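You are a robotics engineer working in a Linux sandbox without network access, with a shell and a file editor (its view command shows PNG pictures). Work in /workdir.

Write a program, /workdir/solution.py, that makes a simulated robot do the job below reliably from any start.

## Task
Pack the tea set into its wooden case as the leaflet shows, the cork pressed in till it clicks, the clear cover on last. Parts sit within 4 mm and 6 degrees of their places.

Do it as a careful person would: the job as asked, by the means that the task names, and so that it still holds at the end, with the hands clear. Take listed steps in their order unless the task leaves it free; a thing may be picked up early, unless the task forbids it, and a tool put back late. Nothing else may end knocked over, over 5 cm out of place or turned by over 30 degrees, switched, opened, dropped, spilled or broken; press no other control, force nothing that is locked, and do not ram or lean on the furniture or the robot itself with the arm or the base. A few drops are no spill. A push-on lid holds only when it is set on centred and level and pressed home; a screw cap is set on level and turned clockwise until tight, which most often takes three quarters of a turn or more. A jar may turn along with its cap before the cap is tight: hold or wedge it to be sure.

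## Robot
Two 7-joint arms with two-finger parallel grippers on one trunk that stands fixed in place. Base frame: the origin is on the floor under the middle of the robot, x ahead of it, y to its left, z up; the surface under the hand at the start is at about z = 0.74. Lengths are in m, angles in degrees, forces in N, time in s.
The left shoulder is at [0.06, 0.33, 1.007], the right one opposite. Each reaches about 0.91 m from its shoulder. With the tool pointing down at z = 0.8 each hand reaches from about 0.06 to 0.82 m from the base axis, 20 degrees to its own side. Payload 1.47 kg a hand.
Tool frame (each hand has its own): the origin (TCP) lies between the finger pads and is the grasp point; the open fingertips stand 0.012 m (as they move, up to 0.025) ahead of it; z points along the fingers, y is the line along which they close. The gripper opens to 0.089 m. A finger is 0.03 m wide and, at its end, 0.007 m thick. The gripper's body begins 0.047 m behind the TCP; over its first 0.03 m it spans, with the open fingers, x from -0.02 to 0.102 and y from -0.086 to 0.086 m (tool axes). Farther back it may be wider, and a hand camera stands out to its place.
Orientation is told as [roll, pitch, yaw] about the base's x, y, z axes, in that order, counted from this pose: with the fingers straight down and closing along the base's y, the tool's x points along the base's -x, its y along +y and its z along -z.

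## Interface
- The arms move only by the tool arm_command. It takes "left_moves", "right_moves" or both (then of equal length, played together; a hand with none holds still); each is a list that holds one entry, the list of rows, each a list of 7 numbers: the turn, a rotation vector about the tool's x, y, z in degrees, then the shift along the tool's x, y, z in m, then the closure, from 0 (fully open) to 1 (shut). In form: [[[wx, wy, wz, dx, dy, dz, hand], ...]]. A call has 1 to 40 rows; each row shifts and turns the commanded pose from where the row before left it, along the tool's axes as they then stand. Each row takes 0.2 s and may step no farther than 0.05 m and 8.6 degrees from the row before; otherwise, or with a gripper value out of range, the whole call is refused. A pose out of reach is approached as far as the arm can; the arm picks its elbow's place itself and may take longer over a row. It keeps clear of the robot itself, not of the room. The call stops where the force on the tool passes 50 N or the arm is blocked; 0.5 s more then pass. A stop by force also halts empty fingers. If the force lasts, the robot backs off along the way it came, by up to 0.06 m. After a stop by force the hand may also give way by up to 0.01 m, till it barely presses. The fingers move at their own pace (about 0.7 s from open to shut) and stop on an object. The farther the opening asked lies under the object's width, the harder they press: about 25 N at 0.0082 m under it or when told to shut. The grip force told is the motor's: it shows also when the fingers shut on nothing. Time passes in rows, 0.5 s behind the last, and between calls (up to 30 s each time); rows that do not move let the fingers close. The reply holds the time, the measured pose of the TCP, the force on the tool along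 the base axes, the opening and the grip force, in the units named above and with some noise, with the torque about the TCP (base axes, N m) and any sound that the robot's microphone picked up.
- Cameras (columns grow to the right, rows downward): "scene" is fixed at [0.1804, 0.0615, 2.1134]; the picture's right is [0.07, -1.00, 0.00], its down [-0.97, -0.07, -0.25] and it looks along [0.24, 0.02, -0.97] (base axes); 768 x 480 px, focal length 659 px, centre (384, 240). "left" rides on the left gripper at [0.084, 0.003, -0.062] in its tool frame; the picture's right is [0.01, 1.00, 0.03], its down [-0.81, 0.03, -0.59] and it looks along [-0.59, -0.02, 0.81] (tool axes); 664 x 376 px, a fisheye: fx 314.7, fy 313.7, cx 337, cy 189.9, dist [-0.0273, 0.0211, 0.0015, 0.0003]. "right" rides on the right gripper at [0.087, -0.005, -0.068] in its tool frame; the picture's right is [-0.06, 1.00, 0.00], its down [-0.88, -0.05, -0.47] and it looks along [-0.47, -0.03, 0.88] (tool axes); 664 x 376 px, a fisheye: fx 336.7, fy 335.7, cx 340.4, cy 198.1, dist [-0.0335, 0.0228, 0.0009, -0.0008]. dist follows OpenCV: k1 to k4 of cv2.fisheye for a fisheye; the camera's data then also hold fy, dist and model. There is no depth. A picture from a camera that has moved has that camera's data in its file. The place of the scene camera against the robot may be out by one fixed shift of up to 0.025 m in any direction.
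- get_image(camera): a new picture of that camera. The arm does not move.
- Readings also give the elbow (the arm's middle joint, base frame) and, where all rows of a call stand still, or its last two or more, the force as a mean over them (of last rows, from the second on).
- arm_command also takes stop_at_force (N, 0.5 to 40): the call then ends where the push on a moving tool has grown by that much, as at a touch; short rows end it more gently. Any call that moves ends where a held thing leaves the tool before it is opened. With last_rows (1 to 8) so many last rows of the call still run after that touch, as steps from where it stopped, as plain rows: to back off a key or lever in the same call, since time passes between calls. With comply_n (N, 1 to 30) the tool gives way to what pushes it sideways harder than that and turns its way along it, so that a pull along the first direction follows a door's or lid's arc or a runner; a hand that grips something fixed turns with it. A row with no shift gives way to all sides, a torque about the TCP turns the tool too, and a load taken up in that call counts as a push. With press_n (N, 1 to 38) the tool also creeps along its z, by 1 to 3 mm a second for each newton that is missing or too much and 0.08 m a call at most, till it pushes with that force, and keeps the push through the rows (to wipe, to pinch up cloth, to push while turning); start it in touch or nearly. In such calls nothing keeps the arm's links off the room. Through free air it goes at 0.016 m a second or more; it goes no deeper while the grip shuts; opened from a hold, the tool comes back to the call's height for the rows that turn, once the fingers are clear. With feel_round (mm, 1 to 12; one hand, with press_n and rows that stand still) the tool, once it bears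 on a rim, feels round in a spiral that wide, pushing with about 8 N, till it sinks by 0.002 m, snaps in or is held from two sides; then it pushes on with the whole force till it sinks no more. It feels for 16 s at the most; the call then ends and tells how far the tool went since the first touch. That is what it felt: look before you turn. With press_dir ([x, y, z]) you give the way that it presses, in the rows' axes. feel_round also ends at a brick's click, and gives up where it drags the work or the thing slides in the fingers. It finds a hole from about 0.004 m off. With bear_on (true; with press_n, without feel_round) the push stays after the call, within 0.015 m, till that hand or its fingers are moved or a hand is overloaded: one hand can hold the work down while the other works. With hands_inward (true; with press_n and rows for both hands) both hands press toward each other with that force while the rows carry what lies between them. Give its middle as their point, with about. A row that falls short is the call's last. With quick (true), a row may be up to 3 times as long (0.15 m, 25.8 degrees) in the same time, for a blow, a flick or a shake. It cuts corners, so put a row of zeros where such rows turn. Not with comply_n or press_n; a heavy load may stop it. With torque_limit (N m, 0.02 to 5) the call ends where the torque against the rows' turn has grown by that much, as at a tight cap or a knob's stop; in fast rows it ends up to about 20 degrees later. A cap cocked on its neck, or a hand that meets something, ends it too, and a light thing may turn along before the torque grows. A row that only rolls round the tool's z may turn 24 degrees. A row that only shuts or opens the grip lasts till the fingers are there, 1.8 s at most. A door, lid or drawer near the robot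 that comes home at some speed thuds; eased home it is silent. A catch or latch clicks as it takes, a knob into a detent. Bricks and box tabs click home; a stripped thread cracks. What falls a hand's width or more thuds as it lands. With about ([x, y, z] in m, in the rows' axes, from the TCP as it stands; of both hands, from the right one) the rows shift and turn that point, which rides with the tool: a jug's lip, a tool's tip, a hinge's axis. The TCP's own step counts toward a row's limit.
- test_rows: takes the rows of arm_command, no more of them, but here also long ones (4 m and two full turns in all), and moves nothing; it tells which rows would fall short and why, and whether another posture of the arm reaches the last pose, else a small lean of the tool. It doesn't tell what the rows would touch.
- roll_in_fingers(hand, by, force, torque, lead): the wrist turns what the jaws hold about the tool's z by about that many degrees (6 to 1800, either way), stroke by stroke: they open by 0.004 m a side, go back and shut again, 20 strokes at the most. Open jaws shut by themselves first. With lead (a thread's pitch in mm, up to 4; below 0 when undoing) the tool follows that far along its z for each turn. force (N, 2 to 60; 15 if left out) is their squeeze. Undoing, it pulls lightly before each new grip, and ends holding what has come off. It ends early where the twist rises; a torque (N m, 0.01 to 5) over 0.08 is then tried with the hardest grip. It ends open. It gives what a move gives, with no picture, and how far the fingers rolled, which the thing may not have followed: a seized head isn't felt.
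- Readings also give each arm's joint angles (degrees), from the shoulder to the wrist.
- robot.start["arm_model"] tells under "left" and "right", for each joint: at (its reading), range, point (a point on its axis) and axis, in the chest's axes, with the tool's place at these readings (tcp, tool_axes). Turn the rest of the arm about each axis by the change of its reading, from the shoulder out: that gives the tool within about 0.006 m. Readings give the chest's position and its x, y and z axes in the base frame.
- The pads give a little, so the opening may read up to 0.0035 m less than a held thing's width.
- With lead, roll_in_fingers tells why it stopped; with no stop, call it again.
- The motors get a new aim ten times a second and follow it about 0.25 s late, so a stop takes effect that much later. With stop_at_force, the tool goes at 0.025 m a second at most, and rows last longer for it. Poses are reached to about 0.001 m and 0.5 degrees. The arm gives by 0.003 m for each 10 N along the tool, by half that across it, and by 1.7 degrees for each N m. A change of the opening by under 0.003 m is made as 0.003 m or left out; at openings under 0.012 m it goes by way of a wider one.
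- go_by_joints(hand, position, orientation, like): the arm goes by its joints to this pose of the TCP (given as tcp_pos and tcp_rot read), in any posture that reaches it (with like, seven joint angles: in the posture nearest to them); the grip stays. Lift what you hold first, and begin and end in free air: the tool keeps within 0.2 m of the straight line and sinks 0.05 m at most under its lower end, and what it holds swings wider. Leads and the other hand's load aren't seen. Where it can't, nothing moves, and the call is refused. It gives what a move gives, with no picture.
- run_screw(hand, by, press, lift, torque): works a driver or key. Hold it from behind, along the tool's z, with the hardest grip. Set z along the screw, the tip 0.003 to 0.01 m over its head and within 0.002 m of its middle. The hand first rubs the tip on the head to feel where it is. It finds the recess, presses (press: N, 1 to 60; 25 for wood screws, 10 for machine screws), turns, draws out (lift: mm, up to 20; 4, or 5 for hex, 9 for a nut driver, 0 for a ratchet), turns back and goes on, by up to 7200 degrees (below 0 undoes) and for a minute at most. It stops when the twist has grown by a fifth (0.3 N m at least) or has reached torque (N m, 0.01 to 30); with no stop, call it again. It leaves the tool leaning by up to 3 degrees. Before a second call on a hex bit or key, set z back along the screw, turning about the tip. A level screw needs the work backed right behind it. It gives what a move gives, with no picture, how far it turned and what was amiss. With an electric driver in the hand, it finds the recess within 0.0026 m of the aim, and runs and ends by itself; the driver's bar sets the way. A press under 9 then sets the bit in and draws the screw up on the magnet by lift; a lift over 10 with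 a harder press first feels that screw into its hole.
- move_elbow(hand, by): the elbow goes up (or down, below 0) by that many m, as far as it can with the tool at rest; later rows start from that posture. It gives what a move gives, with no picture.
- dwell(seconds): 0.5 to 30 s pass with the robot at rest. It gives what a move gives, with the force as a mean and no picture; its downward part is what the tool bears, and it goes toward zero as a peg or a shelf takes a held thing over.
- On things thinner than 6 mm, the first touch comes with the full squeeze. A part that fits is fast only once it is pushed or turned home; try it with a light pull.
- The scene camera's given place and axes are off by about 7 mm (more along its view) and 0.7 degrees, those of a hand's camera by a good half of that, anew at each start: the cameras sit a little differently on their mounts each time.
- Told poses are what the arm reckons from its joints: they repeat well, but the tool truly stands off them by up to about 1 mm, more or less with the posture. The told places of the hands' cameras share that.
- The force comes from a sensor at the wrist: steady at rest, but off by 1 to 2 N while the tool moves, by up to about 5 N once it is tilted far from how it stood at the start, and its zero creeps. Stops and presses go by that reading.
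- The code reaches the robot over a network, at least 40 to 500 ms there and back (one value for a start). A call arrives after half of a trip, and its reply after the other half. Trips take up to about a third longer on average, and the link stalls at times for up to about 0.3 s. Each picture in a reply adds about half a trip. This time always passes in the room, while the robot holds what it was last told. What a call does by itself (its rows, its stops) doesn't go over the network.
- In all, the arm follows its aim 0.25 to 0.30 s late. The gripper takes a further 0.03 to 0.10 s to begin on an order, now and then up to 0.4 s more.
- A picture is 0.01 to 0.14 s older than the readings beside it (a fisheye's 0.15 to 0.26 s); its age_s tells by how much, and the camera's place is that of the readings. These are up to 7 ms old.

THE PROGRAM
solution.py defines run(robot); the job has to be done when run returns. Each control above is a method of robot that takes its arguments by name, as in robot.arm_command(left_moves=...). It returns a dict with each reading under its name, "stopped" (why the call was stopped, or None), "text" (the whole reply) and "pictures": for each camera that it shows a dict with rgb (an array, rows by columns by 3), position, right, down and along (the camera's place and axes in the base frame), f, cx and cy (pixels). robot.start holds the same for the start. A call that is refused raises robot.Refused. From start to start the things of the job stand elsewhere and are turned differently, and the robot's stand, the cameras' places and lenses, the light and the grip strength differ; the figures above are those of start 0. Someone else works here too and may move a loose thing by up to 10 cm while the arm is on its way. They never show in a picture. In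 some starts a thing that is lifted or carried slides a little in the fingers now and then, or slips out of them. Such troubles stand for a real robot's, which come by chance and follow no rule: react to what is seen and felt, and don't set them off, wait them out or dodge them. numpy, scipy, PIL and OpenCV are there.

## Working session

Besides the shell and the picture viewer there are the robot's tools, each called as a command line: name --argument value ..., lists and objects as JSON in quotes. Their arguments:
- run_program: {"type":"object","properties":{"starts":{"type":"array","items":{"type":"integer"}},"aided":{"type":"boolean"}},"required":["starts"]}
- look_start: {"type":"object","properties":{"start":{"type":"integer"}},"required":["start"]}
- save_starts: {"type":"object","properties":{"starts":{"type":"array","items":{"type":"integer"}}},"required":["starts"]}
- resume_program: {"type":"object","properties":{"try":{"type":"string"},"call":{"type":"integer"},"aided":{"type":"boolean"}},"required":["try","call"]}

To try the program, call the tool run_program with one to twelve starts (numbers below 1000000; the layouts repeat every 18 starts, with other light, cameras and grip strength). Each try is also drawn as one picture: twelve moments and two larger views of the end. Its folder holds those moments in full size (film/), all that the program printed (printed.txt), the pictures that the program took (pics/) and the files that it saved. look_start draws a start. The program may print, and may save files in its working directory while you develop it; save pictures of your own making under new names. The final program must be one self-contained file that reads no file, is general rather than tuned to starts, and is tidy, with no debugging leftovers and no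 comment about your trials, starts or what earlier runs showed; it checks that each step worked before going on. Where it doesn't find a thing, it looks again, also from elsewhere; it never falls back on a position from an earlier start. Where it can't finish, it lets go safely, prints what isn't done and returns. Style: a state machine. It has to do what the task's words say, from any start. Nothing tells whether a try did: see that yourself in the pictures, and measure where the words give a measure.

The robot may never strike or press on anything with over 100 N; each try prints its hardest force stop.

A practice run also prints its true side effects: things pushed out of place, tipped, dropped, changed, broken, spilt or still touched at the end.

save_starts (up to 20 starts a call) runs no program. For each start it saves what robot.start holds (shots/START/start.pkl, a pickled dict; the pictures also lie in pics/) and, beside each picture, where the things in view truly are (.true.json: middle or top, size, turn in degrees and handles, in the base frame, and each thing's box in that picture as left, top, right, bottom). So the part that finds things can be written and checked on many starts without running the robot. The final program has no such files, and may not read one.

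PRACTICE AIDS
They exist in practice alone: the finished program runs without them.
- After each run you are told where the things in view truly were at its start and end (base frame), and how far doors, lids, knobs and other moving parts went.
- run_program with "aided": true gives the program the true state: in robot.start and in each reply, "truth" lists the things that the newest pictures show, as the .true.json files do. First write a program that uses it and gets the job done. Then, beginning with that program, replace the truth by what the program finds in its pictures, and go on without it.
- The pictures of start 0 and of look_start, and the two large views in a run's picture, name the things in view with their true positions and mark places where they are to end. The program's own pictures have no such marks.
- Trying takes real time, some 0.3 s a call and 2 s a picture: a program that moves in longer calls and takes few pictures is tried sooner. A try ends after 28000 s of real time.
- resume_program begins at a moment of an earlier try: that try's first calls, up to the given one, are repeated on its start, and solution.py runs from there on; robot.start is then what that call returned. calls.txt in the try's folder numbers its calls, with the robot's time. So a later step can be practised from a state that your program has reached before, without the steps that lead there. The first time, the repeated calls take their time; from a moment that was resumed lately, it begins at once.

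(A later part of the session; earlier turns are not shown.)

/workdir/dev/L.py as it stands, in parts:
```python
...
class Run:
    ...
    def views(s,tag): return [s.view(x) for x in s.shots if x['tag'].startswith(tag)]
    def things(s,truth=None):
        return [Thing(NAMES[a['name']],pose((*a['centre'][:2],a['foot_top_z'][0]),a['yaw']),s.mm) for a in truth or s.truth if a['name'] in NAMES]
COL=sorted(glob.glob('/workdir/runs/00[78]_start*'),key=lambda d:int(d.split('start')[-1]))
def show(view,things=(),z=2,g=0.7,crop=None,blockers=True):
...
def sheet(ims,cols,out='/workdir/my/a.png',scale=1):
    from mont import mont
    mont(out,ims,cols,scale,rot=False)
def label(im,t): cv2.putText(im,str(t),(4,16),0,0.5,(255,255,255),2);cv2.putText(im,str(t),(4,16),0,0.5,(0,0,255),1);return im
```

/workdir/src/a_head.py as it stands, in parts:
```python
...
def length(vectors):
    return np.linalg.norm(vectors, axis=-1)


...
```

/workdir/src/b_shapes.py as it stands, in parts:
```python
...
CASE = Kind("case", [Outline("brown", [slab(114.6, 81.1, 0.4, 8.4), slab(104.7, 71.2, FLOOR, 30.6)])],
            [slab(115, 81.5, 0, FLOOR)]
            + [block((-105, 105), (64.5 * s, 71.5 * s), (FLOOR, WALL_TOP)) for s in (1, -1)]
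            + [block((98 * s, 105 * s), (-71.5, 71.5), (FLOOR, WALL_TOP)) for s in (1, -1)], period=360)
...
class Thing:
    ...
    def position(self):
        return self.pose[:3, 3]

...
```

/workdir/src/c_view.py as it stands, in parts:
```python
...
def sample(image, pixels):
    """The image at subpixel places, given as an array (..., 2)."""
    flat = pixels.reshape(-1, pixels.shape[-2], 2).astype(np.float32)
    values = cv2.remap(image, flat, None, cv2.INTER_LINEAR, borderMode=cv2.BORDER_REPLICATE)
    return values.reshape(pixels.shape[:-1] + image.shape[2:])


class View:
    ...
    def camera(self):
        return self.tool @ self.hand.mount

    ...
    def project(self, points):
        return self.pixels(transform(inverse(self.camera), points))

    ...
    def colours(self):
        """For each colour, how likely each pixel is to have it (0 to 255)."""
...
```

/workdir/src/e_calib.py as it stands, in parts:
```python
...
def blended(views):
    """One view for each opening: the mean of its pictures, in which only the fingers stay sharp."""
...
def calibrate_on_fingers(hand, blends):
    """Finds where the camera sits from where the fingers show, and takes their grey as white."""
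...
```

```bash
cd /workdir && cat src/c_view.py src/d_hand.py
```

```text
# ---------------------------------------------------------------- pictures

# Mean and spread of log(red / green) and log(green / blue), with the grey fingers as white.
PALETTE = {
    "table": ((-0.15, -0.08), (0.045, 0.05)),
    "grey": ((-0.01, 0.01), (0.045, 0.05)),
    "blue": ((-0.38, -0.52), (0.16, 0.16)),
    "green": ((-0.17, 0.85), (0.09, 0.24)),
    "tan": ((0.15, 0.33), (0.06, 0.11)),
    "brown": ((0.39, 0.38), (0.08, 0.14)),
    "red": ((0.9, 0.05), (0.22, 0.16)),
}
WIDEST_RAY = np.radians(57)


def sample(image, pixels):
    """The image at subpixel places, given as an array (..., 2)."""
    flat = pixels.reshape(-1, pixels.shape[-2], 2).astype(np.float32)
    values = cv2.remap(image, flat, None, cv2.INTER_LINEAR, borderMode=cv2.BORDER_REPLICATE)
    return values.reshape(pixels.shape[:-1] + image.shape[2:])


class View:
    """A picture of a hand camera, with the tool's pose and the opening at that moment."""

    def __init__(self, hand, picture, opening):
        self.hand, self.opening = hand, opening
        self.rgb = np.asarray(picture["rgb"])
        self.tool = camera_pose(picture) @ inverse(hand.told_mount)
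        self.focal = np.array([picture["f"], picture["fy"]])
        self.centre = np.array([picture["cx"], picture["cy"]]) - 0.5
        self.distortion = np.r_[np.asarray(picture["dist"])[::-1], 1.0]

    @property
    def camera(self):
        return self.tool @ self.hand.mount

    def pixels(self, points):
        """Where points in the camera's frame show in the picture."""
        aside = np.hypot(points[..., 0], points[..., 1]) + 1e-12
        angle = np.arctan2(aside, points[..., 2])
        bent = angle * np.polyval(self.distortion, angle ** 2)
        return points[..., :2] * (bent / aside)[..., None] * self.focal + self.centre

    def project(self, points):
        return self.pixels(transform(inverse(self.camera), points))

    def rays(self, pixels):
        """The directions in the base frame that the pixels look along."""
        flat = (pixels - self.centre) / self.focal
        angle = bent = length(flat)
        for _ in range(6):
            angle = bent / np.polyval(self.distortion, angle ** 2)
        return np.c_[unit(flat) * np.sin(angle)[:, None], np.cos(angle)] @ self.camera[:3, :3].T

    @cached_property
    def framed(self):
        """1 where the lens gives a usable picture."""
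        rows, columns = np.indices(self.rgb.shape[:2])
        mask = length((np.dstack([columns, rows]) - self.centre) / self.focal) < WIDEST_RAY
        return np.pad(mask[3:-3, 3:-3], 3).astype(np.uint8)

    @cached_property
    def open(self):
        """1 where the picture shows the room and not the fingers."""
        fingers = np.zeros_like(self.framed)
        for solid in both_fingers(FINGER + [KNUCKLE], self.opening):
            corners = self.pixels(transform(inverse(self.hand.mount), solid))
            cv2.fillConvexPoly(fingers, cv2.convexHull(corners.round().astype(np.int32)), 1)
        return self.framed & (1 - cv2.dilate(fingers, np.ones((9, 9), np.uint8)))

    def chroma(self):
        logs = np.log(cv2.GaussianBlur(self.rgb.astype(np.float32), (0, 0), 1.0) * self.hand.white + 6)
        return logs[..., :2] - logs[..., 1:]

    @cached_property
    def colours(self):
        """For each colour, how likely each pixel is to have it (0 to 255)."""
        chroma = self.chroma()
        odds = {}
        for name, (mean, spread) in self.hand.palette.items():
            distance = (((chroma - np.float32(mean)) / np.float32(spread)) ** 2).sum(axis=2)
            odds[name] = (1 + distance / 8) ** -5
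        total = sum(odds.values()) + 0.004
        odds["bark"] = odds["tan"] + odds["brown"] + odds["grey"]
        return {name: (255 * value / total).astype(np.uint8) for name, value in odds.items()}

    def colour_at(self, name, pixels):
        return sample(self.colours[name], pixels) / np.float32(255)


def camera_pose(picture):
    matrix = pose(picture["position"])
    axes = np.c_[picture["right"], picture["down"], picture["along"]]
    matrix[:3, :3] = Rotation.from_matrix(axes).as_matrix()
    return matrix


# ---------------------------------------------------------------- fitting outlines

def silhouette(solids, eye, spacing):
    """Points on the common silhouette of convex solids as seen from eye, with outward normals."""
    cones, pieces = [], []
    for solid in solids:
        rays = unit(solid - eye)
        middle = unit(rays.mean(axis=0))
        flat = rays @ np.linalg.svd(middle[None])[2][1:].T / np.maximum(rays @ middle, 0.02)[:, None]
        first = cv2.convexHull(np.float32(1000 * flat), returnPoints=False)[:, 0]
        second = np.roll(first, -1)
        normals = unit(np.cross(rays[first], rays[second]))
        normals *= -np.sign(normals @ middle)[:, None]
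        along = np.r_[0, np.cumsum(length(rays[first] - rays[second]))]
        marks = np.arange(spacing / 2, along[-1], spacing)
        edge = np.searchsorted(along, marks) - 1
        share = ((marks - along[edge]) / np.diff(along)[edge])[:, None]
        cones.append(normals)
        pieces.append((solid[first[edge]] * (1 - share) + solid[second[edge]] * share, normals[edge]))
    kept = []
    for own, (points, normals) in zip(cones, pieces):
        outside = np.ones(len(points), bool)
        for cone, beyond in product(cones, (0.002, 0.009)):
            if cone is not own:
                outside &= ((unit(points - eye) + beyond * normals) @ cone.T).max(axis=1) > 0
        kept.append(np.c_[points, normals][outside])
    return np.hsplit(np.concatenate(kept), 2)


def hidden(eye, points, solids, margin=1.2 * MM):
    """Which of the points lie behind or within the solids (given by their faces)."""
    blocked = np.zeros(len(points), bool)
    for planes in solids:
        slope = (points - eye) @ planes[:, :3].T + 1e-12
        crossing = (margin - planes[:, :3] @ eye - planes[:, 3]) / slope
        enter = np.where(slope < 0, crossing, 0).max(axis=1)
        blocked |= enter < np.minimum(np.where(slope > 0, crossing, 1).min(axis=1), 1)
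    return blocked


@dataclass(eq=False)
class Sighting:
    """An outline expected in a view; place(x) takes the outline's points to the camera's frame."""
    view: View
    outline: Outline
    place: callable
    blockers: list = ()

    def expected(self, x):
        """The outline's visible points, with their pixels and outward directions in the picture."""
        view, matrix = self.view, self.place(x)
        eye = inverse(matrix)[:3, 3]
        points, normals = silhouette(self.outline.solids, eye, 0.011)
        low, high = self.outline.heights
        seen = transform(matrix, points)
        pixels = view.pixels(seen)
        keep = (points[:, 2] > low) & (points[:, 2] < high)
        if len(points):
            keep &= sample(view.framed if self.outline.colour == "dark" else view.open, pixels) > 0
        if not self.outline.colour:
            keep &= (unit(points * (1, 1, 0)) * unit(eye - points)).sum(axis=1) > 0.05
        keep &= ~hidden(view.camera[:3, 3], transform(view.camera, seen), self.blockers)
        normals = unit(normals @ matrix[:3, :3].T)
        along = unit(view.pixels(seen + 1e-4 * np.cross(normals, unit(seen))) - pixels)
        return points[keep], pixels[keep], np.c_[-along[:, 1], along[:, 0]][keep]

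    def edges(self, x, reach):
        """For each visible point, the best edge within reach (pixels) across the outline."""
        points, pixels, outward = self.expected(x)
        if not len(points):
            return points, pixels, outward, np.zeros(0)
        offsets = np.arange(-reach - 3, reach + 3.1, 0.5)
        line = pixels[:, None] + outward[:, None] * offsets[:, None]
        along = (outward[:, ::-1] * (1, -1))[:, None]
        image = self.view.rgb.astype(np.float32)
        profile = np.mean([sample(image, line + aside * along) for aside in (-1.3, 0, 1.3)], axis=0)
        slope = 2 * gaussian_filter1d(profile, 1.6, axis=1, order=1, mode="nearest")
        brighter = slope.mean(axis=2)
        strength = np.hypot(brighter, 1.5 * length(slope - brighter[..., None]))
        if self.outline.colour in ("", "dark"):
            fitting = 1.0 * (brighter > 0)
        else:
            colour = self.view.colour_at(self.outline.colour, line)
            fitting = np.roll(colour, 4, axis=1) * (1 - 0.6 * np.roll(colour, -5, axis=1))
        peak = (strength >= np.roll(strength, 1, axis=1)) & (strength >= np.roll(strength, -1, axis=1))
        merit = peak * (np.abs(offsets) <= reach) * fitting * strength ** 2 / (strength ** 2 + 16)
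        best = np.clip((merit * np.exp(-0.5 * (offsets / reach) ** 2)).argmax(axis=1), 1, len(offsets) - 2)
        index = np.arange(len(points))
        before, at, after = (strength[index, best + k] for k in (-1, 0, 1))
        offset = offsets[best] + 0.25 * np.clip((before - after) / (before - 2 * at + after - 1e-9), -1, 1)
        return points, pixels + outward * offset[:, None], outward, np.clip(4 * merit[index, best] - 0.2, 0, 1)


@dataclass
class Fit:
    x: np.ndarray
    support: float      # the share of the visible outline that lies on an edge
    count: int          # the number of outline points on an edge


def fit(sightings, spread, reaches=(8, 4, 2), start=None):
    """Robust least squares for the parameters x, which are near zero within spread."""
    spread = np.asarray(spread, float)
    x = np.zeros(len(spread)) if start is None else np.array(start, float)
    for reach in reaches:
        edges = [sighting.edges(x, reach) for sighting in sightings]
        trust = np.concatenate([edge[3] for edge in edges])

        def misses(at):
            return np.concatenate([((s.view.pixels(transform(s.place(at), points)) - found) * outward).sum(axis=1)
                                   for s, (points, found, outward, _) in zip(sightings, edges)])

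        miss = misses(x)
        slopes = np.stack([(misses(x + 0.01 * step) - miss) / 0.01 for step in np.diag(spread)], axis=1)
        change = np.zeros(len(x))
        for softness in np.geomspace(reach, max(reach / 5, 0.5), 8):
            weights = trust / (1 + ((miss + slopes @ change) / softness) ** 2)
            change = -np.linalg.solve(slopes.T * weights @ slopes + np.eye(len(x)),
                                      slopes.T @ (weights * miss) + x / spread)
        x = x + change * spread
    on_edge = (np.abs(misses(x)) < 1.2) & (trust > 0.2)
    return Fit(x, on_edge.sum() / max(len(on_edge), 1), int(on_edge.sum()))


# ---------------------------------------------------------------- the arms

class Trouble(Exception):
    """A step did not work."""


class Hand:
    """One arm with its gripper and its camera."""

    ROW_SHIFT, ROW_TURN = 0.04, 8.0

    def __init__(self, robot, side):
        self.robot, self.side = robot, side
        start = robot.start
        model = start["arm_model"][side]
        joints = np.array(model["point"])
        tool_z = np.array(model["tool_axes"])[2]
        self.shoulder = joints[0] + start["chest position"]
        self.stretch = length(joints[3] - joints[0]) + length(joints[4] - joints[3])
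        self.wrist_back = (model["tcp"] - joints[4]) @ tool_z
        self.wrist_aside = length(np.cross(model["tcp"] - joints[4], tool_z))
        self.roll_sense = -np.sign(model["axis"][6] @ tool_z)
        self.closure = 0.0
        self.heard = ""
        self.read(start)
        self.aim = self.tool
        self.told_mount = self.mount = inverse(self.tool) @ camera_pose(start["pictures"][side])
        self.white = np.ones(3, np.float32)
        self.palette = dict(PALETTE)

    def read(self, reply):
        roll, pitch, yaw = reply[f"{self.side}_tcp_rot"]
        self.tool = pose(reply[f"{self.side}_tcp_pos"], yaw, pitch, roll) @ FINGERS_DOWN
        self.opening = reply[f"{self.side}_grip_width"]
        self.force = np.array(reply[f"{self.side}_force"])
        self.moment = np.array(reply[f"{self.side}_moment"])
        self.roll = self.roll_sense * reply[f"{self.side}_joint angles"][6]

    def look(self):
        return View(self, self.robot.get_image(camera=self.side)["pictures"][self.side], self.opening)

    def bearing(self, position):
        """The direction (degrees) and level distance of a position from the shoulder."""
        x, y = position[:2] - self.shoulder[:2]
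        return np.degrees(np.arctan2(y, x)), np.hypot(x, y)

    def roll_for(self, tool):
        """About the last joint's angle at a pose; it is 180 with the camera facing the shoulder."""
        return wrapped(yaw_of(tool @ FINGERS_DOWN) - self.bearing(tool[:3, 3])[0] + 180)

    def slack(self, tool):
        """How far the arm is from being stretched, and from being folded, at a pose."""
        arm = tool[:3, 3] - self.wrist_back * tool[:3, 2] - self.shoulder
        along = arm @ tool[:3, 2]
        span = np.hypot(length(arm - along * tool[:3, 2]) - self.wrist_aside, along)
        return self.stretch - 0.005 - span, span - 0.155

    def eased(self, tool):
        """The pose, leaning about the fingertips as little as it takes to be in reach, and that lean."""
        stretched, folded = self.slack(tool)
        if min(stretched, folded) >= 0:
            return tool, 0.0
        axis = tool[:3, :3].T @ unit(np.cross(tool[:3, 3] - self.shoulder, UP)) * (1 if stretched < 0 else -1)
        tips = pose((0, 0, 0.02))
        for lean in np.arange(0.5, 40, 0.5):
            leaning = tool @ tips @ motion(np.r_[0, 0, 0, lean * axis]) @ inverse(tips)
            if min(self.slack(leaning)) >= 0:
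                return leaning, lean
        return tool, np.inf

    def play(self, poses, **options):
        """Moves through the poses, one a row. Returns why it stopped early, or None."""
        for first in range(0, len(poses), 40):
            rows = []
            for goal in poses[first:first + 40]:
                step = step_between(self.aim, goal)
                rows.append([float(value) for value in (*step[3:], *step[:3], self.closure)])
                self.aim = goal
            reply = self.robot.arm_command(**{f"{self.side}_moves": [rows]}, **options)
            self.read(reply)
            self.heard = reply["text"].lower()
            lag = step_between(self.aim, self.tool)
            if reply["stopped"] or "press_n" in options or length(lag[:3]) > 3 * MM or length(lag[3:]) > 1.5:
                self.aim = self.tool
            if reply["stopped"]:
                return reply["stopped"]
        return None

    def between(self, start, goal, shift=ROW_SHIFT):
        """Poses on the straight way from start to goal, a row apart."""
        step = step_between(start, goal)
        count = int(np.ceil(max(length(step[:3]) / shift, length(step[3:]) / self.ROW_TURN, 1e-6)))
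        return [start @ motion(step * k / count) for k in range(1, count + 1)]

    def through(self, stations, shift=ROW_SHIFT):
        return [tool for start, goal in zip([self.aim] + stations, stations) for tool in self.between(start, goal, shift)]

    def go(self, *stations, shift=ROW_SHIFT):
        """Moves through free air on straight lines and comes to rest."""
        stopped = self.play(self.through([*stations, stations[-1]], shift))
        miss = step_between(stations[-1], self.tool)
        if stopped or length(miss[:3]) > 5 * MM or length(miss[3:]) > 3:
            raise Trouble(f"the {self.side} arm did not get there ({stopped or 'out of reach'})")

    def feel(self, goal, force, shift):
        """Moves toward goal until it is there or touches something. Tells whether it touched."""
        return self.play(self.through([goal], shift), stop_at_force=force) is not None

    def arc(self, goal, z):
        """Poses at height z that swing round the shoulder, the way that the last joint allows."""
        def spread_out(tool, roll):
            upright = tool @ FINGERS_DOWN
            direction, distance = self.bearing(tool[:3, 3])
            yaw = yaw_of(upright)
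            lean = step_between(pose(tool[:3, 3], yaw), upright)[3:]
            expected = direction + roll - 180
            return np.r_[direction, distance, expected + wrapped(yaw - expected), lean]

        start, end = spread_out(self.aim, self.roll), spread_out(goal, self.roll_for(goal))
        change = np.abs(end - start)
        way = np.hypot(np.radians(change[0]) * max(start[1], end[1]), change[1])
        count = int(max(way / self.ROW_SHIFT, length(change[2:]) / self.ROW_TURN) * 1.05) + 2
        poses = []
        for direction, distance, yaw, *lean in np.linspace(start, end, count):
            position = transform(pose((*self.shoulder[:2], z), direction), (distance, 0, 0))
            poses.append(self.eased(pose(position, yaw) @ motion((0, 0, 0, *lean)) @ FINGERS_DOWN)[0])
        return poses

    def travel(self, goal, z):
        """Goes to height z, swings over to the goal and goes to its height."""
        self.go(*self.arc(goal, z), self.eased(goal)[0])

    def settle(self, goal, within=0.4 * MM):
        """Works off what the joints' friction leaves between the tool and the goal."""
        for _ in range(4):
            miss = step_between(self.tool, goal)
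            if length(miss[:2]) < within and length(miss[3:]) < within / MM * 0.6:
                break
            self.play([self.aim @ motion(0.8 * miss)] * 2)

    def set_opening(self, opening, wait=True):
        self.closure = float(np.clip(1 - opening / FULL_OPENING, 0, 1))
        if wait:
            self.play([self.aim] * 2)

    def facing(self, position, pitch=0.0):
        """A pose with the camera on the robot's side, turned as little as the last joint allows."""
        yaw = min(0.0, self.bearing(np.asarray(position))[0] - 20)
        return pose(position, yaw, pitch) @ FINGERS_DOWN

    def park(self):
        outward = np.sign(self.shoulder[1])
        goal = self.facing(self.shoulder + (0.24, 0.14 * outward, 0.03))
        if length(goal[:3, 3] - self.tool[:3, 3]) > 0.02:
            self.travel(goal, goal[2, 3])
```

```bash
cd /workdir && cat src/e_calib.py dev/hooks.py dev/collect.py dev/L.py dev/t1.py
```

```text
# ---------------------------------------------------------------- calibration

MOUNT_SPREAD = (5 * MM, 5 * MM, 7 * MM, 0.35, 0.35, 0.35)


def blended(views):
    """One view for each opening: the mean of its pictures, in which only the fingers stay sharp."""
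    groups = {}
    for view in views:
        groups.setdefault(round(view.opening, 2), []).append(view)
    blends = []
    for group in groups.values():
        blend = copy(group[0])
        blend.rgb = np.mean([view.rgb for view in group], axis=0, dtype=np.float32)
        blend.opening = np.mean([view.opening for view in group])
        blends.append(blend)
    return blends


def finger_sightings(blends, mount):
    """The fingers in the blended views, where mount(x) is the camera's pose on the tool."""
    return [Sighting(view, Outline("dark", both_fingers(FINGER, view.opening), (fingertip(view.opening) - 0.028, 1)),
                     lambda x: inverse(mount(x))) for view in blends]


def calibrate_on_fingers(hand, blends):
    """Finds where the camera sits from where the fingers show, and takes their grey as white."""
    sightings = finger_sightings(blends, lambda x: hand.told_mount @ motion(x))
    shifts = block(*(np.arange(-size, size + 1, 1.5) * MM for size in (12, 12, 18)))
    contrast = np.zeros(len(shifts))
    for sighting in sightings:
        view = sighting.view
        points, _, outward = sighting.expected(np.zeros(6))
        pixels = view.pixels(transform(inverse(hand.told_mount), points) - shifts[:, None])
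        light = cv2.GaussianBlur(np.log(view.rgb.max(axis=2) + 10), (0, 0), 1.5)
        contrast += np.clip(sample(light, pixels + 3 * outward) - sample(light, pixels - 3 * outward), -0.5, 0.5).sum(axis=1)
    found = fit(sightings, MOUNT_SPREAD, (6, 3, 2), np.r_[shifts[contrast.argmax()], 0, 0, 0])
    if found.support < 0.6:
        raise Trouble(f"the {hand.side} camera does not show the fingers clearly")
    hand.mount = hand.told_mount @ motion(found.x)
    flanks = [np.concatenate(both_fingers([block((15.7,), (3.5, 4.5, 5.5), range(-24, -5))], view.opening))
              for view in blends]
    grey = np.median(np.concatenate([sample(view.rgb, view.pixels(transform(inverse(hand.mount), points)))
                                     for view, points in zip(blends, flanks)]), axis=0)
    hand.white = np.float32(grey.mean() / grey)


def calibrate_on_case(case, views, blends):
    """Fits the case's pose, the set's scale and both cameras' mounts to all views together."""
    hands = list(blends)

    def mount(hand):
        first = 5 + 6 * hands.index(hand)
        return lambda x: hand.told_mount @ motion(x[first:first + 6])

    def in_camera(view):
        return lambda x: inverse(view.tool @ mount(view.hand)(x)) @ scaled(case.pose @ pose(x[:3], x[3]), case.mm * (1 + x[4]))

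    sightings = [Sighting(view, CASE.outlines[0], in_camera(view)) for view in views]
    for hand in hands:
        sightings += finger_sightings(blends[hand], mount(hand)) * 3
    start = np.r_[np.zeros(5), np.concatenate([step_between(hand.told_mount, hand.mount) for hand in hands])]
    found = fit(sightings, (0.02, 0.02, 0.02, 5, 0.1) + MOUNT_SPREAD * len(hands), (16, 10, 6, 3, 2), start)
    for hand in hands:
        hand.mount = mount(hand)(found.x)
    case.pose, case.mm = case.pose @ pose(found.x[:3], found.x[3]), case.mm * (1 + found.x[4])
    return found




# ---- development hooks (not part of the final program)
import pickle as _pk, sys as _sys, time as _time, traceback as _tb
_LOG = []
class _Spy:
    def __init__(self, robot):
        self._r = robot; self.start = robot.start; self.Refused = robot.Refused; self.truth = robot.start.get('truth'); self.n = 0
    def __getattr__(self, name):
        f = getattr(self._r, name)
        def call(**kw):
            r = f(**kw); self.n += 1
            st = [x.name for x in _tb.extract_stack()[:-1]]
            st = st[len(st) - st[::-1].index('run'):]
            e = {k: v for k, v in r.items() if k not in ('pictures',)}
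            e.update(call=name, n=self.n, stack=st, kw={k: (v if 'moves' not in k else len(v[0])) for k, v in kw.items()}, cpu=_time.process_time())
            if r.get('pictures'): e['pics'] = {c: {k: v for k, v in p.items() if k != 'rgb'} for c, p in r['pictures'].items()}
            if 'truth' in r: self.truth = r['truth']
            if name != 'get_image': e.pop('truth', None)
            _LOG.append(e)
            return r
        return call
def note(*a, **k):
    _LOG.append({'call': 'note', 'text': ' '.join(str(x) for x in a), **k})
_run = run
def run(robot):
    np.set_printoptions(suppress=True, precision=4, linewidth=200)
    try:
        _run(_Spy(robot))
    except Exception:
        print(_tb.format_exc())
    finally:
        s = {k: v for k, v in robot.start.items() if k != 'pictures'}
        s['pics'] = {c: {k: v for k, v in p.items() if k != 'rgb'} for c, p in robot.start['pictures'].items()}
        _pk.dump((s, _LOG), open('log.pkl', 'wb'))
def run(robot):
    hands = {s: Hand(robot, s) for s in ('left', 'right')}
    T = {a['name']: a for a in robot.start['truth']}
    c = np.array(T['tea set case']['centre']); z0 = T['tea set case']['foot_top_z'][0]
    things = list(robot.start['truth'])
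    for side, out in (('left', 1), ('right', -1)):
        h = hands[side]; hands['right' if side == 'left' else 'left'].park()
        for k, (x, y, pitch) in enumerate([(0.40, 0.10 + 0.22 * out, 10), (c[0] - 0.10, c[1] + 0.30 * out, 20), (c[0] + 0.05, c[1] + 0.30 * out, 5),
                            (c[0] + 0.03, c[1] + 0.06 * out, 0), (c[0] - 0.10, c[1] + 0.08 * out, 20)]):
            p = np.array([x, y, 1.0]); d = h.bearing(p)[1]
            lim = 0.62 - pitch * 0.004
            if d > lim: p[:2] = h.shoulder[:2] + (p[:2] - h.shoulder[:2]) * lim / d
            h.set_opening(0.02 if k in (1, 4) else 1, wait=False)
            try: h.travel(h.facing(p, pitch), 1.0)
            except Trouble as e: print(e, p)
            h.play([h.aim])
            note('survey'); h.look()
            for a in robot.truth:
                if not any(a['name'] == b['name'] and length(np.array(a['centre']) - b['centre']) < 0.02 for b in things): things.append(a)
        h.set_opening(0.06, wait=False)
        az = h.bearing(c)[0]
        for rel in (-20, -110, -250):
            g = pose((c[0], c[1], z0 + 0.14), az + rel) @ FINGERS_DOWN
            if h.eased(g)[1] > 20: continue
            try: h.travel(g, z0 + 0.17)
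            except Trouble as e: print(e, g[:3, 3], h.heard[-400:])
            note('case'); h.look()
        for a in things:
            p = np.array(a['centre'])
            if a['name'] in ('tea set case', 'leaflet', 'tea brick', 'divider rest') or 'mailer' in a['name']: continue
            if (p[1] > 0) != (out > 0): continue
            az = h.bearing(p)[0]
            yaw = az - np.random.uniform(20, 90)
            if 'divider' in a['name'] or 'cover' in a['name']: yaw = az - 15 - (az - 15 - a['yaw']) % 180
            h.set_opening(0.016 if 'divider' in a['name'] else 0.07, wait=False)
            g = pose((p[0], p[1], a['foot_top_z'][1] + 0.06), yaw) @ FINGERS_DOWN
            try: h.travel(g, z0 + 0.18)
            except Trouble as e: print(e, g[:3, 3], h.heard[-400:])
            note('part', a['name']); h.look()
"""offline loader: from L import *  gives the solution's names and Run(dir)"""
import glob,pickle,json,os,sys,time
for _f in sorted(glob.glob('/workdir/src/*.py')): exec(compile(open(_f).read(),_f,'exec'))
np.set_printoptions(suppress=True,precision=3,linewidth=220)
NAMES={'long divider':LONG,'short divider':SHORT,'small blue cup':CUP,'white brewing mug':MUG,'steel infuser':INFUSER,'white mug lid':LID,'small red caddy':CADDY,'tea frog':FROG,'clear cover':COVER,'cork stopper':CORK,'tea set case':CASE}
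def true_scale(start):
    t=json.load(open(f'/workdir/shots/{start%18}/pics/000_scene.true.json'))['things']
    nom={'long divider':[195,5,28],'short divider':[128],'tea set case':[230,163,31],'divider rest':[110,125,14],'clear cover':[220.4,153.4,113]}
    a=[(x['size'][i]*1000,n) for x in t if x['name'] in nom for i,n in enumerate(nom[x['name']])]
    return (max((u-0.5)/n for u,n in a)+min((u+0.5)/n for u,n in a))/2
class Run:
    def __init__(s,d):
        s.dir=d=d if d.startswith('/') else '/workdir/runs/'+d; s.n=int(d.split('start')[-1].split('_')[0]); s.mm=true_scale(s.n)*MM
        s.start,s.log=pickle.load(open(d+'/log.pkl','rb')); s.start['pictures']=s.start['pics']
        for c,p in s.start['pics'].items(): p['rgb']=cv2.imread(f'{d}/pics/000_{c}.png')[:,:,::-1].copy()
        s.hands={h:Hand(s,h) for h in ('left','right')}
        fs=sorted([f for f in glob.glob(d+'/pics/*.png') if '/000_' not in f],key=lambda f:int(os.path.basename(f).split('_')[0]))
        s.shots=[];last=s.start;tag='';k=0;s.truth=list(s.start.get('truth') or [])
        for e in s.log:
            if e['call']=='note': tag=e['text']
            elif e['call']=='get_image':
                c=e['kw']['camera'];s.shots.append(dict(tag=tag,cam=c,file=fs[k] if k<len(fs) else None,pic=e['pics'][c],w=last.get(c+'_grip_width'),truth=e.get('truth'),stack=e['stack'],n=e['n'],last=last));k+=1
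                for a in e.get('truth') or []:
                    if tag=='survey' and not any(a['name']==b['name'] and length(np.array(a['centre'])-b['centre'])<0.005 for b in s.truth): s.truth.append(a)
            elif 't' in e: last=e
    def view(s,sh):
        if isinstance(sh,int): sh=[x for x in s.shots if x['n']==sh][0]
        v=View(s.hands[sh['cam']],dict(sh['pic'],rgb=cv2.imread(sh['file'])[:,:,::-1].copy()),sh['w']);v.shot=sh;return v
    def views(s,tag): return [s.view(x) for x in s.shots if x['tag'].startswith(tag)]
    def things(s,truth=None):
        return [Thing(NAMES[a['name']],pose((*a['centre'][:2],a['foot_top_z'][0]),a['yaw']),s.mm) for a in truth or s.truth if a['name'] in NAMES]
COL=sorted(glob.glob('/workdir/runs/00[78]_start*'),key=lambda d:int(d.split('start')[-1]))
def show(view,things=(),z=2,g=0.7,crop=None,blockers=True):
    im=cv2.resize((255*(view.rgb[:,:,::-1]/255.)**g).astype(np.uint8),None,fx=z,fy=z,interpolation=cv2.INTER_CUBIC)
    for t in things:
        for o in t.kind.outlines:
            _,px,n=Sighting(view,o,lambda x:inverse(view.camera)@scaled(t.pose,t.mm),[s for u in things if u is not t and blockers and u.kind is not COVER for s in u.solids()]).expected(0)
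            for u in (px+.5)*z-.5: cv2.circle(im,(int(u[0]*16),int(u[1]*16)),12,(0,255,255),-1,cv2.LINE_AA,4)
    if crop is not None:
        c=(view.project(things[0].points([[0,0,things[0].kind.height/2]]))[0]+.5)*z
        im=cv2.getRectSubPix(im,crop,(float(c[0]),float(c[1])))
    return im[::-1,::-1].copy()
def sheet(ims,cols,out='/workdir/my/a.png',scale=1):
    from mont import mont
    mont(out,ims,cols,scale,rot=False)
def label(im,t): cv2.putText(im,str(t),(4,16),0,0.5,(255,255,255),2);cv2.putText(im,str(t),(4,16),0,0.5,(0,0,255),1);return im
from L import *
E=[]
for d in COL:
    r=Run(d);V=r.views('survey');C=r.views('case');t=time.time()
    B={h:blended([v for v in V+C if v.hand is h]) for h in r.hands.values()}
    for h in B: calibrate_on_fingers(h,B[h])
    m0=[step_between(h.told_mount,h.mount) for h in B]
    true=[t for t in r.things() if t.kind is CASE][0]
    case=Thing(CASE,true.pose@pose((.004,-.003,.005),2),MM)
    f=calibrate_on_case(case,V+C,B)
    m1=[step_between(h.told_mount,h.mount) for h in B];k=np.r_[[1000]*3,[1]*3]
    e=step_between(true.pose,case.pose)*k
    print(r.n,'sup %.2f'%f.support,'err',e[[0,1,2,5]].round(1),'s%% %.2f'%((case.mm/r.mm-1)*100),'L',(m1[0]*k).round(1),((m1[0]-m0[0])*k).round(1),'R',(m1[1]*k).round(1),((m1[1]-m0[1])*k).round(1),'%.1fs'%(time.time()-t))
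    E+= [np.r_[a*k,(a-b)*k] for a,b in zip(m1,m0)]
print(np.mean(E,0),np.std(E,0))
```

View /workdir/start0/pics/000_scene.png

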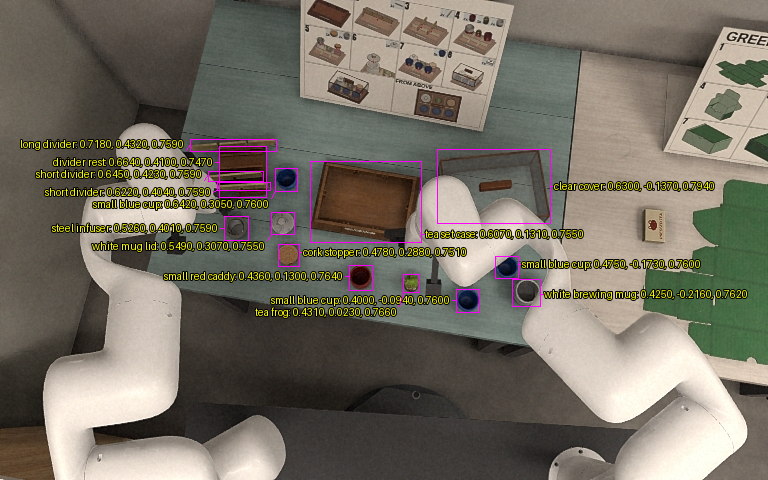

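```bash
cd /workdir && ls runs && cat dev/mont.py && cat shots/0/pics/000_scene.true.json | python3 -c "
import json,sys
d=json.load(sys.stdin)
print(d.keys())
for a in d['things']: print(a)
" && cd dev && python3 -c "
from L import *
r=Run(COL[0])
sheet([label(show(v,z=1),v.shot['cam']) for v in r.views('survey')],3,scale=0.8)
"
```

```text
002_start15
003_start15
005_start15
007_start10
007_start14
007_start17
008_start0
008_start1
008_start11
008_start12
008_start2
008_start3
008_start4
008_start5
008_start6
008_start7
008_start8
008_start9
import sys,cv2,numpy as np
def mont(out,files,cols=2,scale=1.0,rot=True,gamma=1.0):
    ims=[]
    for f in files:
        im=cv2.imread(f) if isinstance(f,str) else f
        if rot: im=im[::-1,::-1].copy()
        if scale!=1: im=cv2.resize(im,None,fx=scale,fy=scale,interpolation=cv2.INTER_CUBIC if scale>1 else cv2.INTER_AREA)
        if gamma!=1: im=(255*(im/255.)**gamma).astype(np.uint8)
        if isinstance(f,str): cv2.putText(im,f.split('/')[-1][:-4],(4,14),0,0.45,(0,255,255),1)
        ims.append(im)
    h=max(i.shape[0] for i in ims);w=max(i.shape[1] for i in ims)
    ims=[cv2.copyMakeBorder(i,0,h-i.shape[0],0,w-i.shape[1],cv2.BORDER_CONSTANT) for i in ims]
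    while len(ims)%cols: ims.append(np.zeros_like(ims[0]))
    cv2.imwrite(out,np.vstack([np.hstack(ims[i:i+cols]) for i in range(0,len(ims),cols)]))
if __name__=='__main__':
    mont(sys.argv[1],sys.argv[4:],int(sys.argv[2]),float(sys.argv[3]),gamma=0.8)
dict_keys(['time_s', 'things'])
{'name': 'long divider', 'centre': [0.718, 0.432, 0.759], 'size': [0.184, 0.005, 0.026], 'yaw': -82.0, 'tilt': 0, 'foot_top_z': [0.746, 0.773], 'box': [190, 139, 276, 151]}
{'name': 'short divider', 'centre': [0.622, 0.404, 0.759], 'size': [0.121, 0.005, 0.026], 'yaw': 97.0, 'tilt': 0, 'foot_top_z': [0.746, 0.773], 'box': [217, 182, 270, 190]}
{'name': 'short divider', 'centre': [0.645, 0.423, 0.759], 'size': [0.121, 0.005, 0.026], 'yaw': 99.0, 'tilt': 0, 'foot_top_z': [0.746, 0.773], 'box': [208, 171, 263, 181]}
{'name': 'small blue cup', 'centre': [0.642, 0.305, 0.76], 'size': [0.048, 0.048, 0.04], 'yaw': 48.0, 'tilt': 0, 'foot_top_z': [0.74, 0.78], 'box': [275, 168, 297, 191]}
{'name': 'small blue cup', 'centre': [0.4, -0.094, 0.76], 'size': [0.048, 0.048, 0.04], 'yaw': -153.0, 'tilt': 0, 'foot_top_z': [0.74, 0.78], 'box': [456, 289, 479, 312]}
{'name': 'small blue cup', 'centre': [0.475, -0.173, 0.76], 'size': [0.048, 0.048, 0.04], 'yaw': 92.0, 'tilt': 0, 'foot_top_z': [0.74, 0.78], 'box': [495, 256, 518, 278]}
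{'name': 'white brewing mug', 'centre': [0.425, -0.216, 0.762], 'size': [0.052, 0.052, 0.044], 'yaw': 172.0, 'tilt': 0, 'foot_top_z': [0.74, 0.784], 'box': [512, 279, 540, 306]}
{'name': 'steel infuser', 'centre': [0.526, 0.401, 0.759], 'size': [0.05, 0.05, 0.038], 'yaw': -149.0, 'tilt': 0, 'foot_top_z': [0.741, 0.778], 'box': [224, 216, 248, 240]}
{'name': 'white mug lid', 'centre': [0.549, 0.307, 0.755], 'size': [0.049, 0.049, 0.029], 'yaw': 66.0, 'tilt': 0, 'foot_top_z': [0.74, 0.77], 'box': [271, 212, 294, 234]}
{'name': 'small red caddy', 'centre': [0.436, 0.13, 0.764], 'size': [0.046, 0.046, 0.047], 'yaw': -102.0, 'tilt': 0, 'foot_top_z': [0.74, 0.788], 'box': [349, 265, 372, 290]}
{'name': 'tea frog', 'centre': [0.431, 0.023, 0.766], 'size': [0.032, 0.032, 0.051], 'yaw': -156.0, 'tilt': 0, 'foot_top_z': [0.74, 0.792], 'box': [403, 274, 419, 292]}
{'name': 'clear cover', 'centre': [0.63, -0.137, 0.794], 'size': [0.208, 0.145, 0.107], 'yaw': -81.0, 'tilt': 0, 'foot_top_z': [0.74, 0.847], 'box': [437, 149, 550, 223]}
{'name': 'cork stopper', 'centre': [0.478, 0.288, 0.751], 'size': [0.044, 0.044, 0.021], 'yaw': 72.0, 'tilt': 0, 'foot_top_z': [0.74, 0.761], 'box': [278, 244, 299, 266]}
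{'name': 'tea set case', 'centre': [0.607, 0.131, 0.755], 'size': [0.218, 0.154, 0.029], 'yaw': -97.0, 'tilt': 0, 'foot_top_z': [0.74, 0.77], 'box': [310, 161, 421, 242]}
{'name': 'divider rest', 'centre': [0.664, 0.41, 0.747], 'size': [0.104, 0.118, 0.013], 'yaw': -83.0, 'tilt': 0, 'foot_top_z': [0.74, 0.754], 'box': [219, 146, 266, 197]}
```

View /workdir/my/a.png

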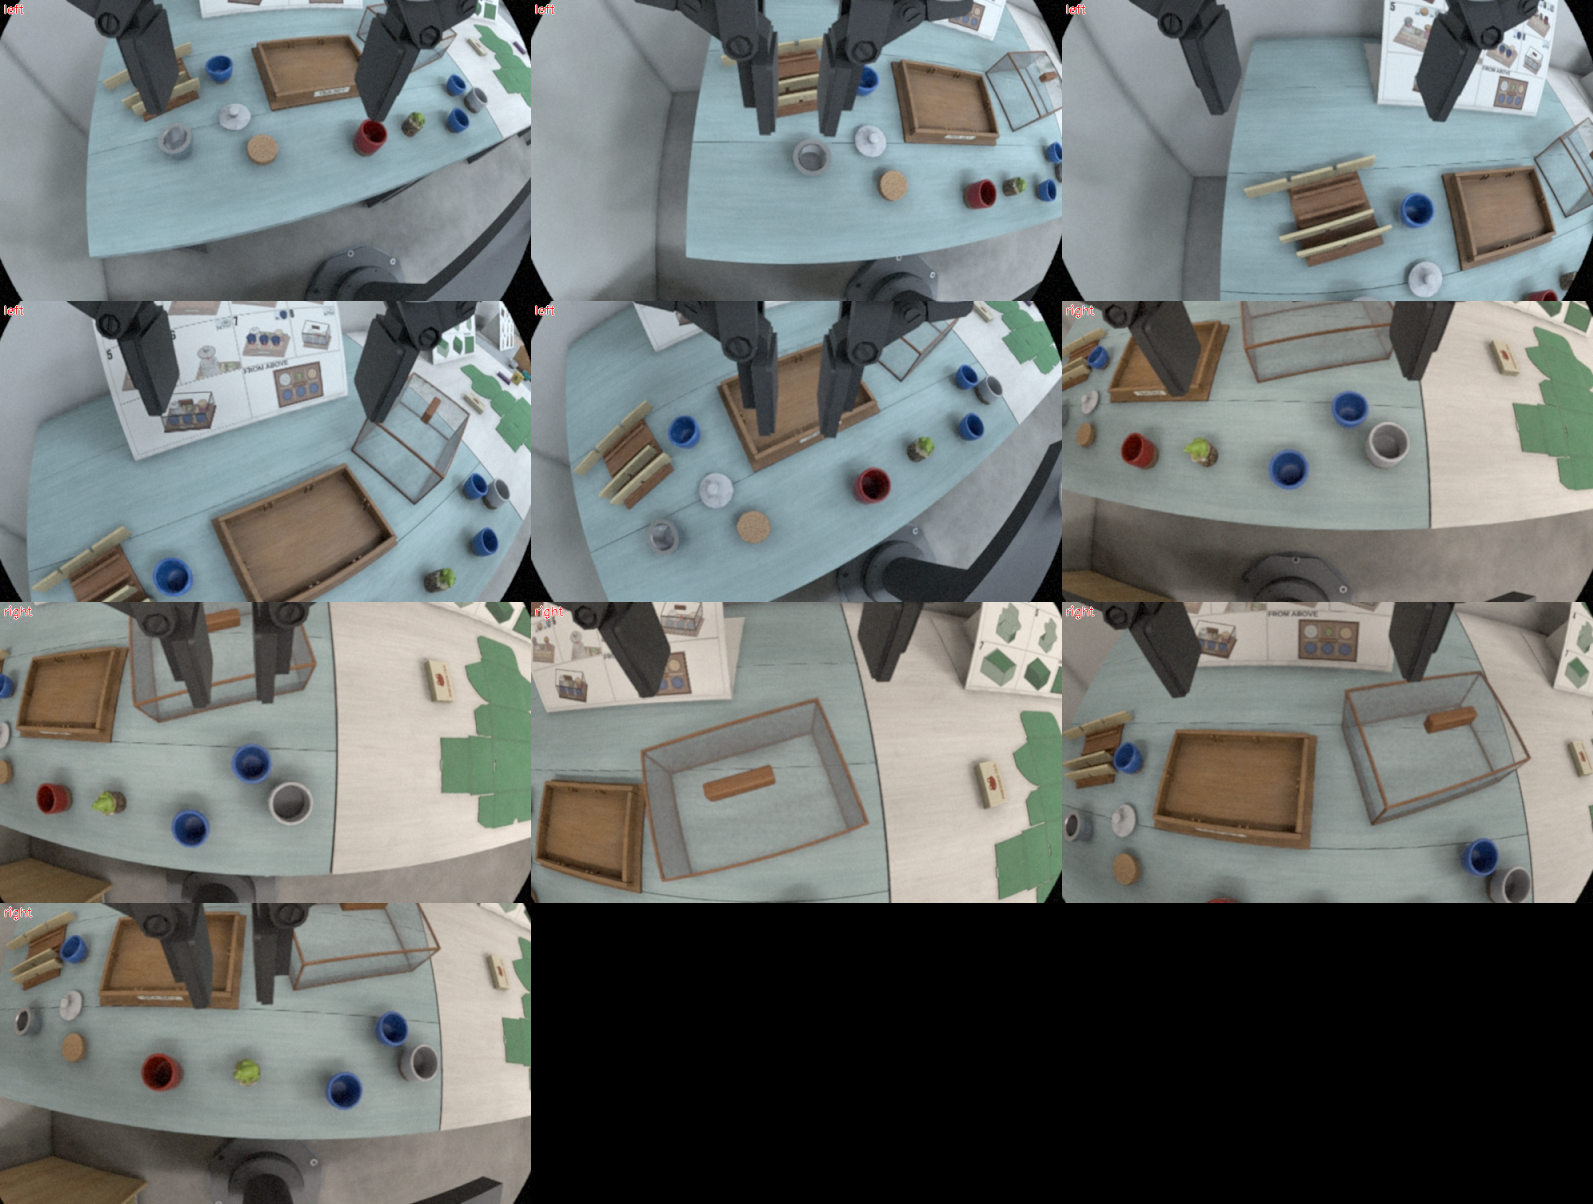

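```bash
cd /workdir/dev && cat > t2.py <<'E'
from L import *
def ortho(views,z,fn,res=0.002,xs=(0.15,0.95),ys=(-0.6,0.9),power=4):
    X,Y=np.meshgrid(np.arange(xs[1],xs[0],-res),np.arange(ys[1],ys[0],-res),indexing='ij')
    P=np.dstack([X,Y,np.full_like(X,z)]).astype(np.float32);acc=0;W=0
    for v in views:
        px=v.project(P);e=v.camera[:3,3]
        w=sample(v.open,px)*((e[2]-z)/length(P-e))**power
        a=sample(fn(v),px).astype(np.float32)
        acc=acc+a*(w[...,None] if a.ndim==3 else w);W=W+w
    return acc/((W+1e-6)[...,None] if acc.ndim==3 else W+1e-6)
if __name__=='__main__':
  ims=[]
  for d in [COL[i] for i in (0,3,14)]:
    r=Run(d);V=r.views('survey')
    for h in r.hands.values(): calibrate_on_fingers(h,blended([v for v in V if v.hand is h]))
    z=[t for t in r.things() if t.kind is CASE][0].position[2]
    t=time.time()
    ims.append(np.clip(ortho(V,z+0.034,lambda v:(v.rgb*v.hand.white)[:,:,::-1].copy())*1.3,0,255).astype(np.uint8));print(time.time()-t)
    ims.append(np.clip(ortho(V,z+0.034,lambda v:np.dstack([v.colours[k] for k in ('grey','tan','brown')])),0,255).astype(np.uint8))
  sheet(ims,2)
E
python3 t2.py
```

```text
0.39580726623535156
0.3633115291595459
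0.3645138740539551
```

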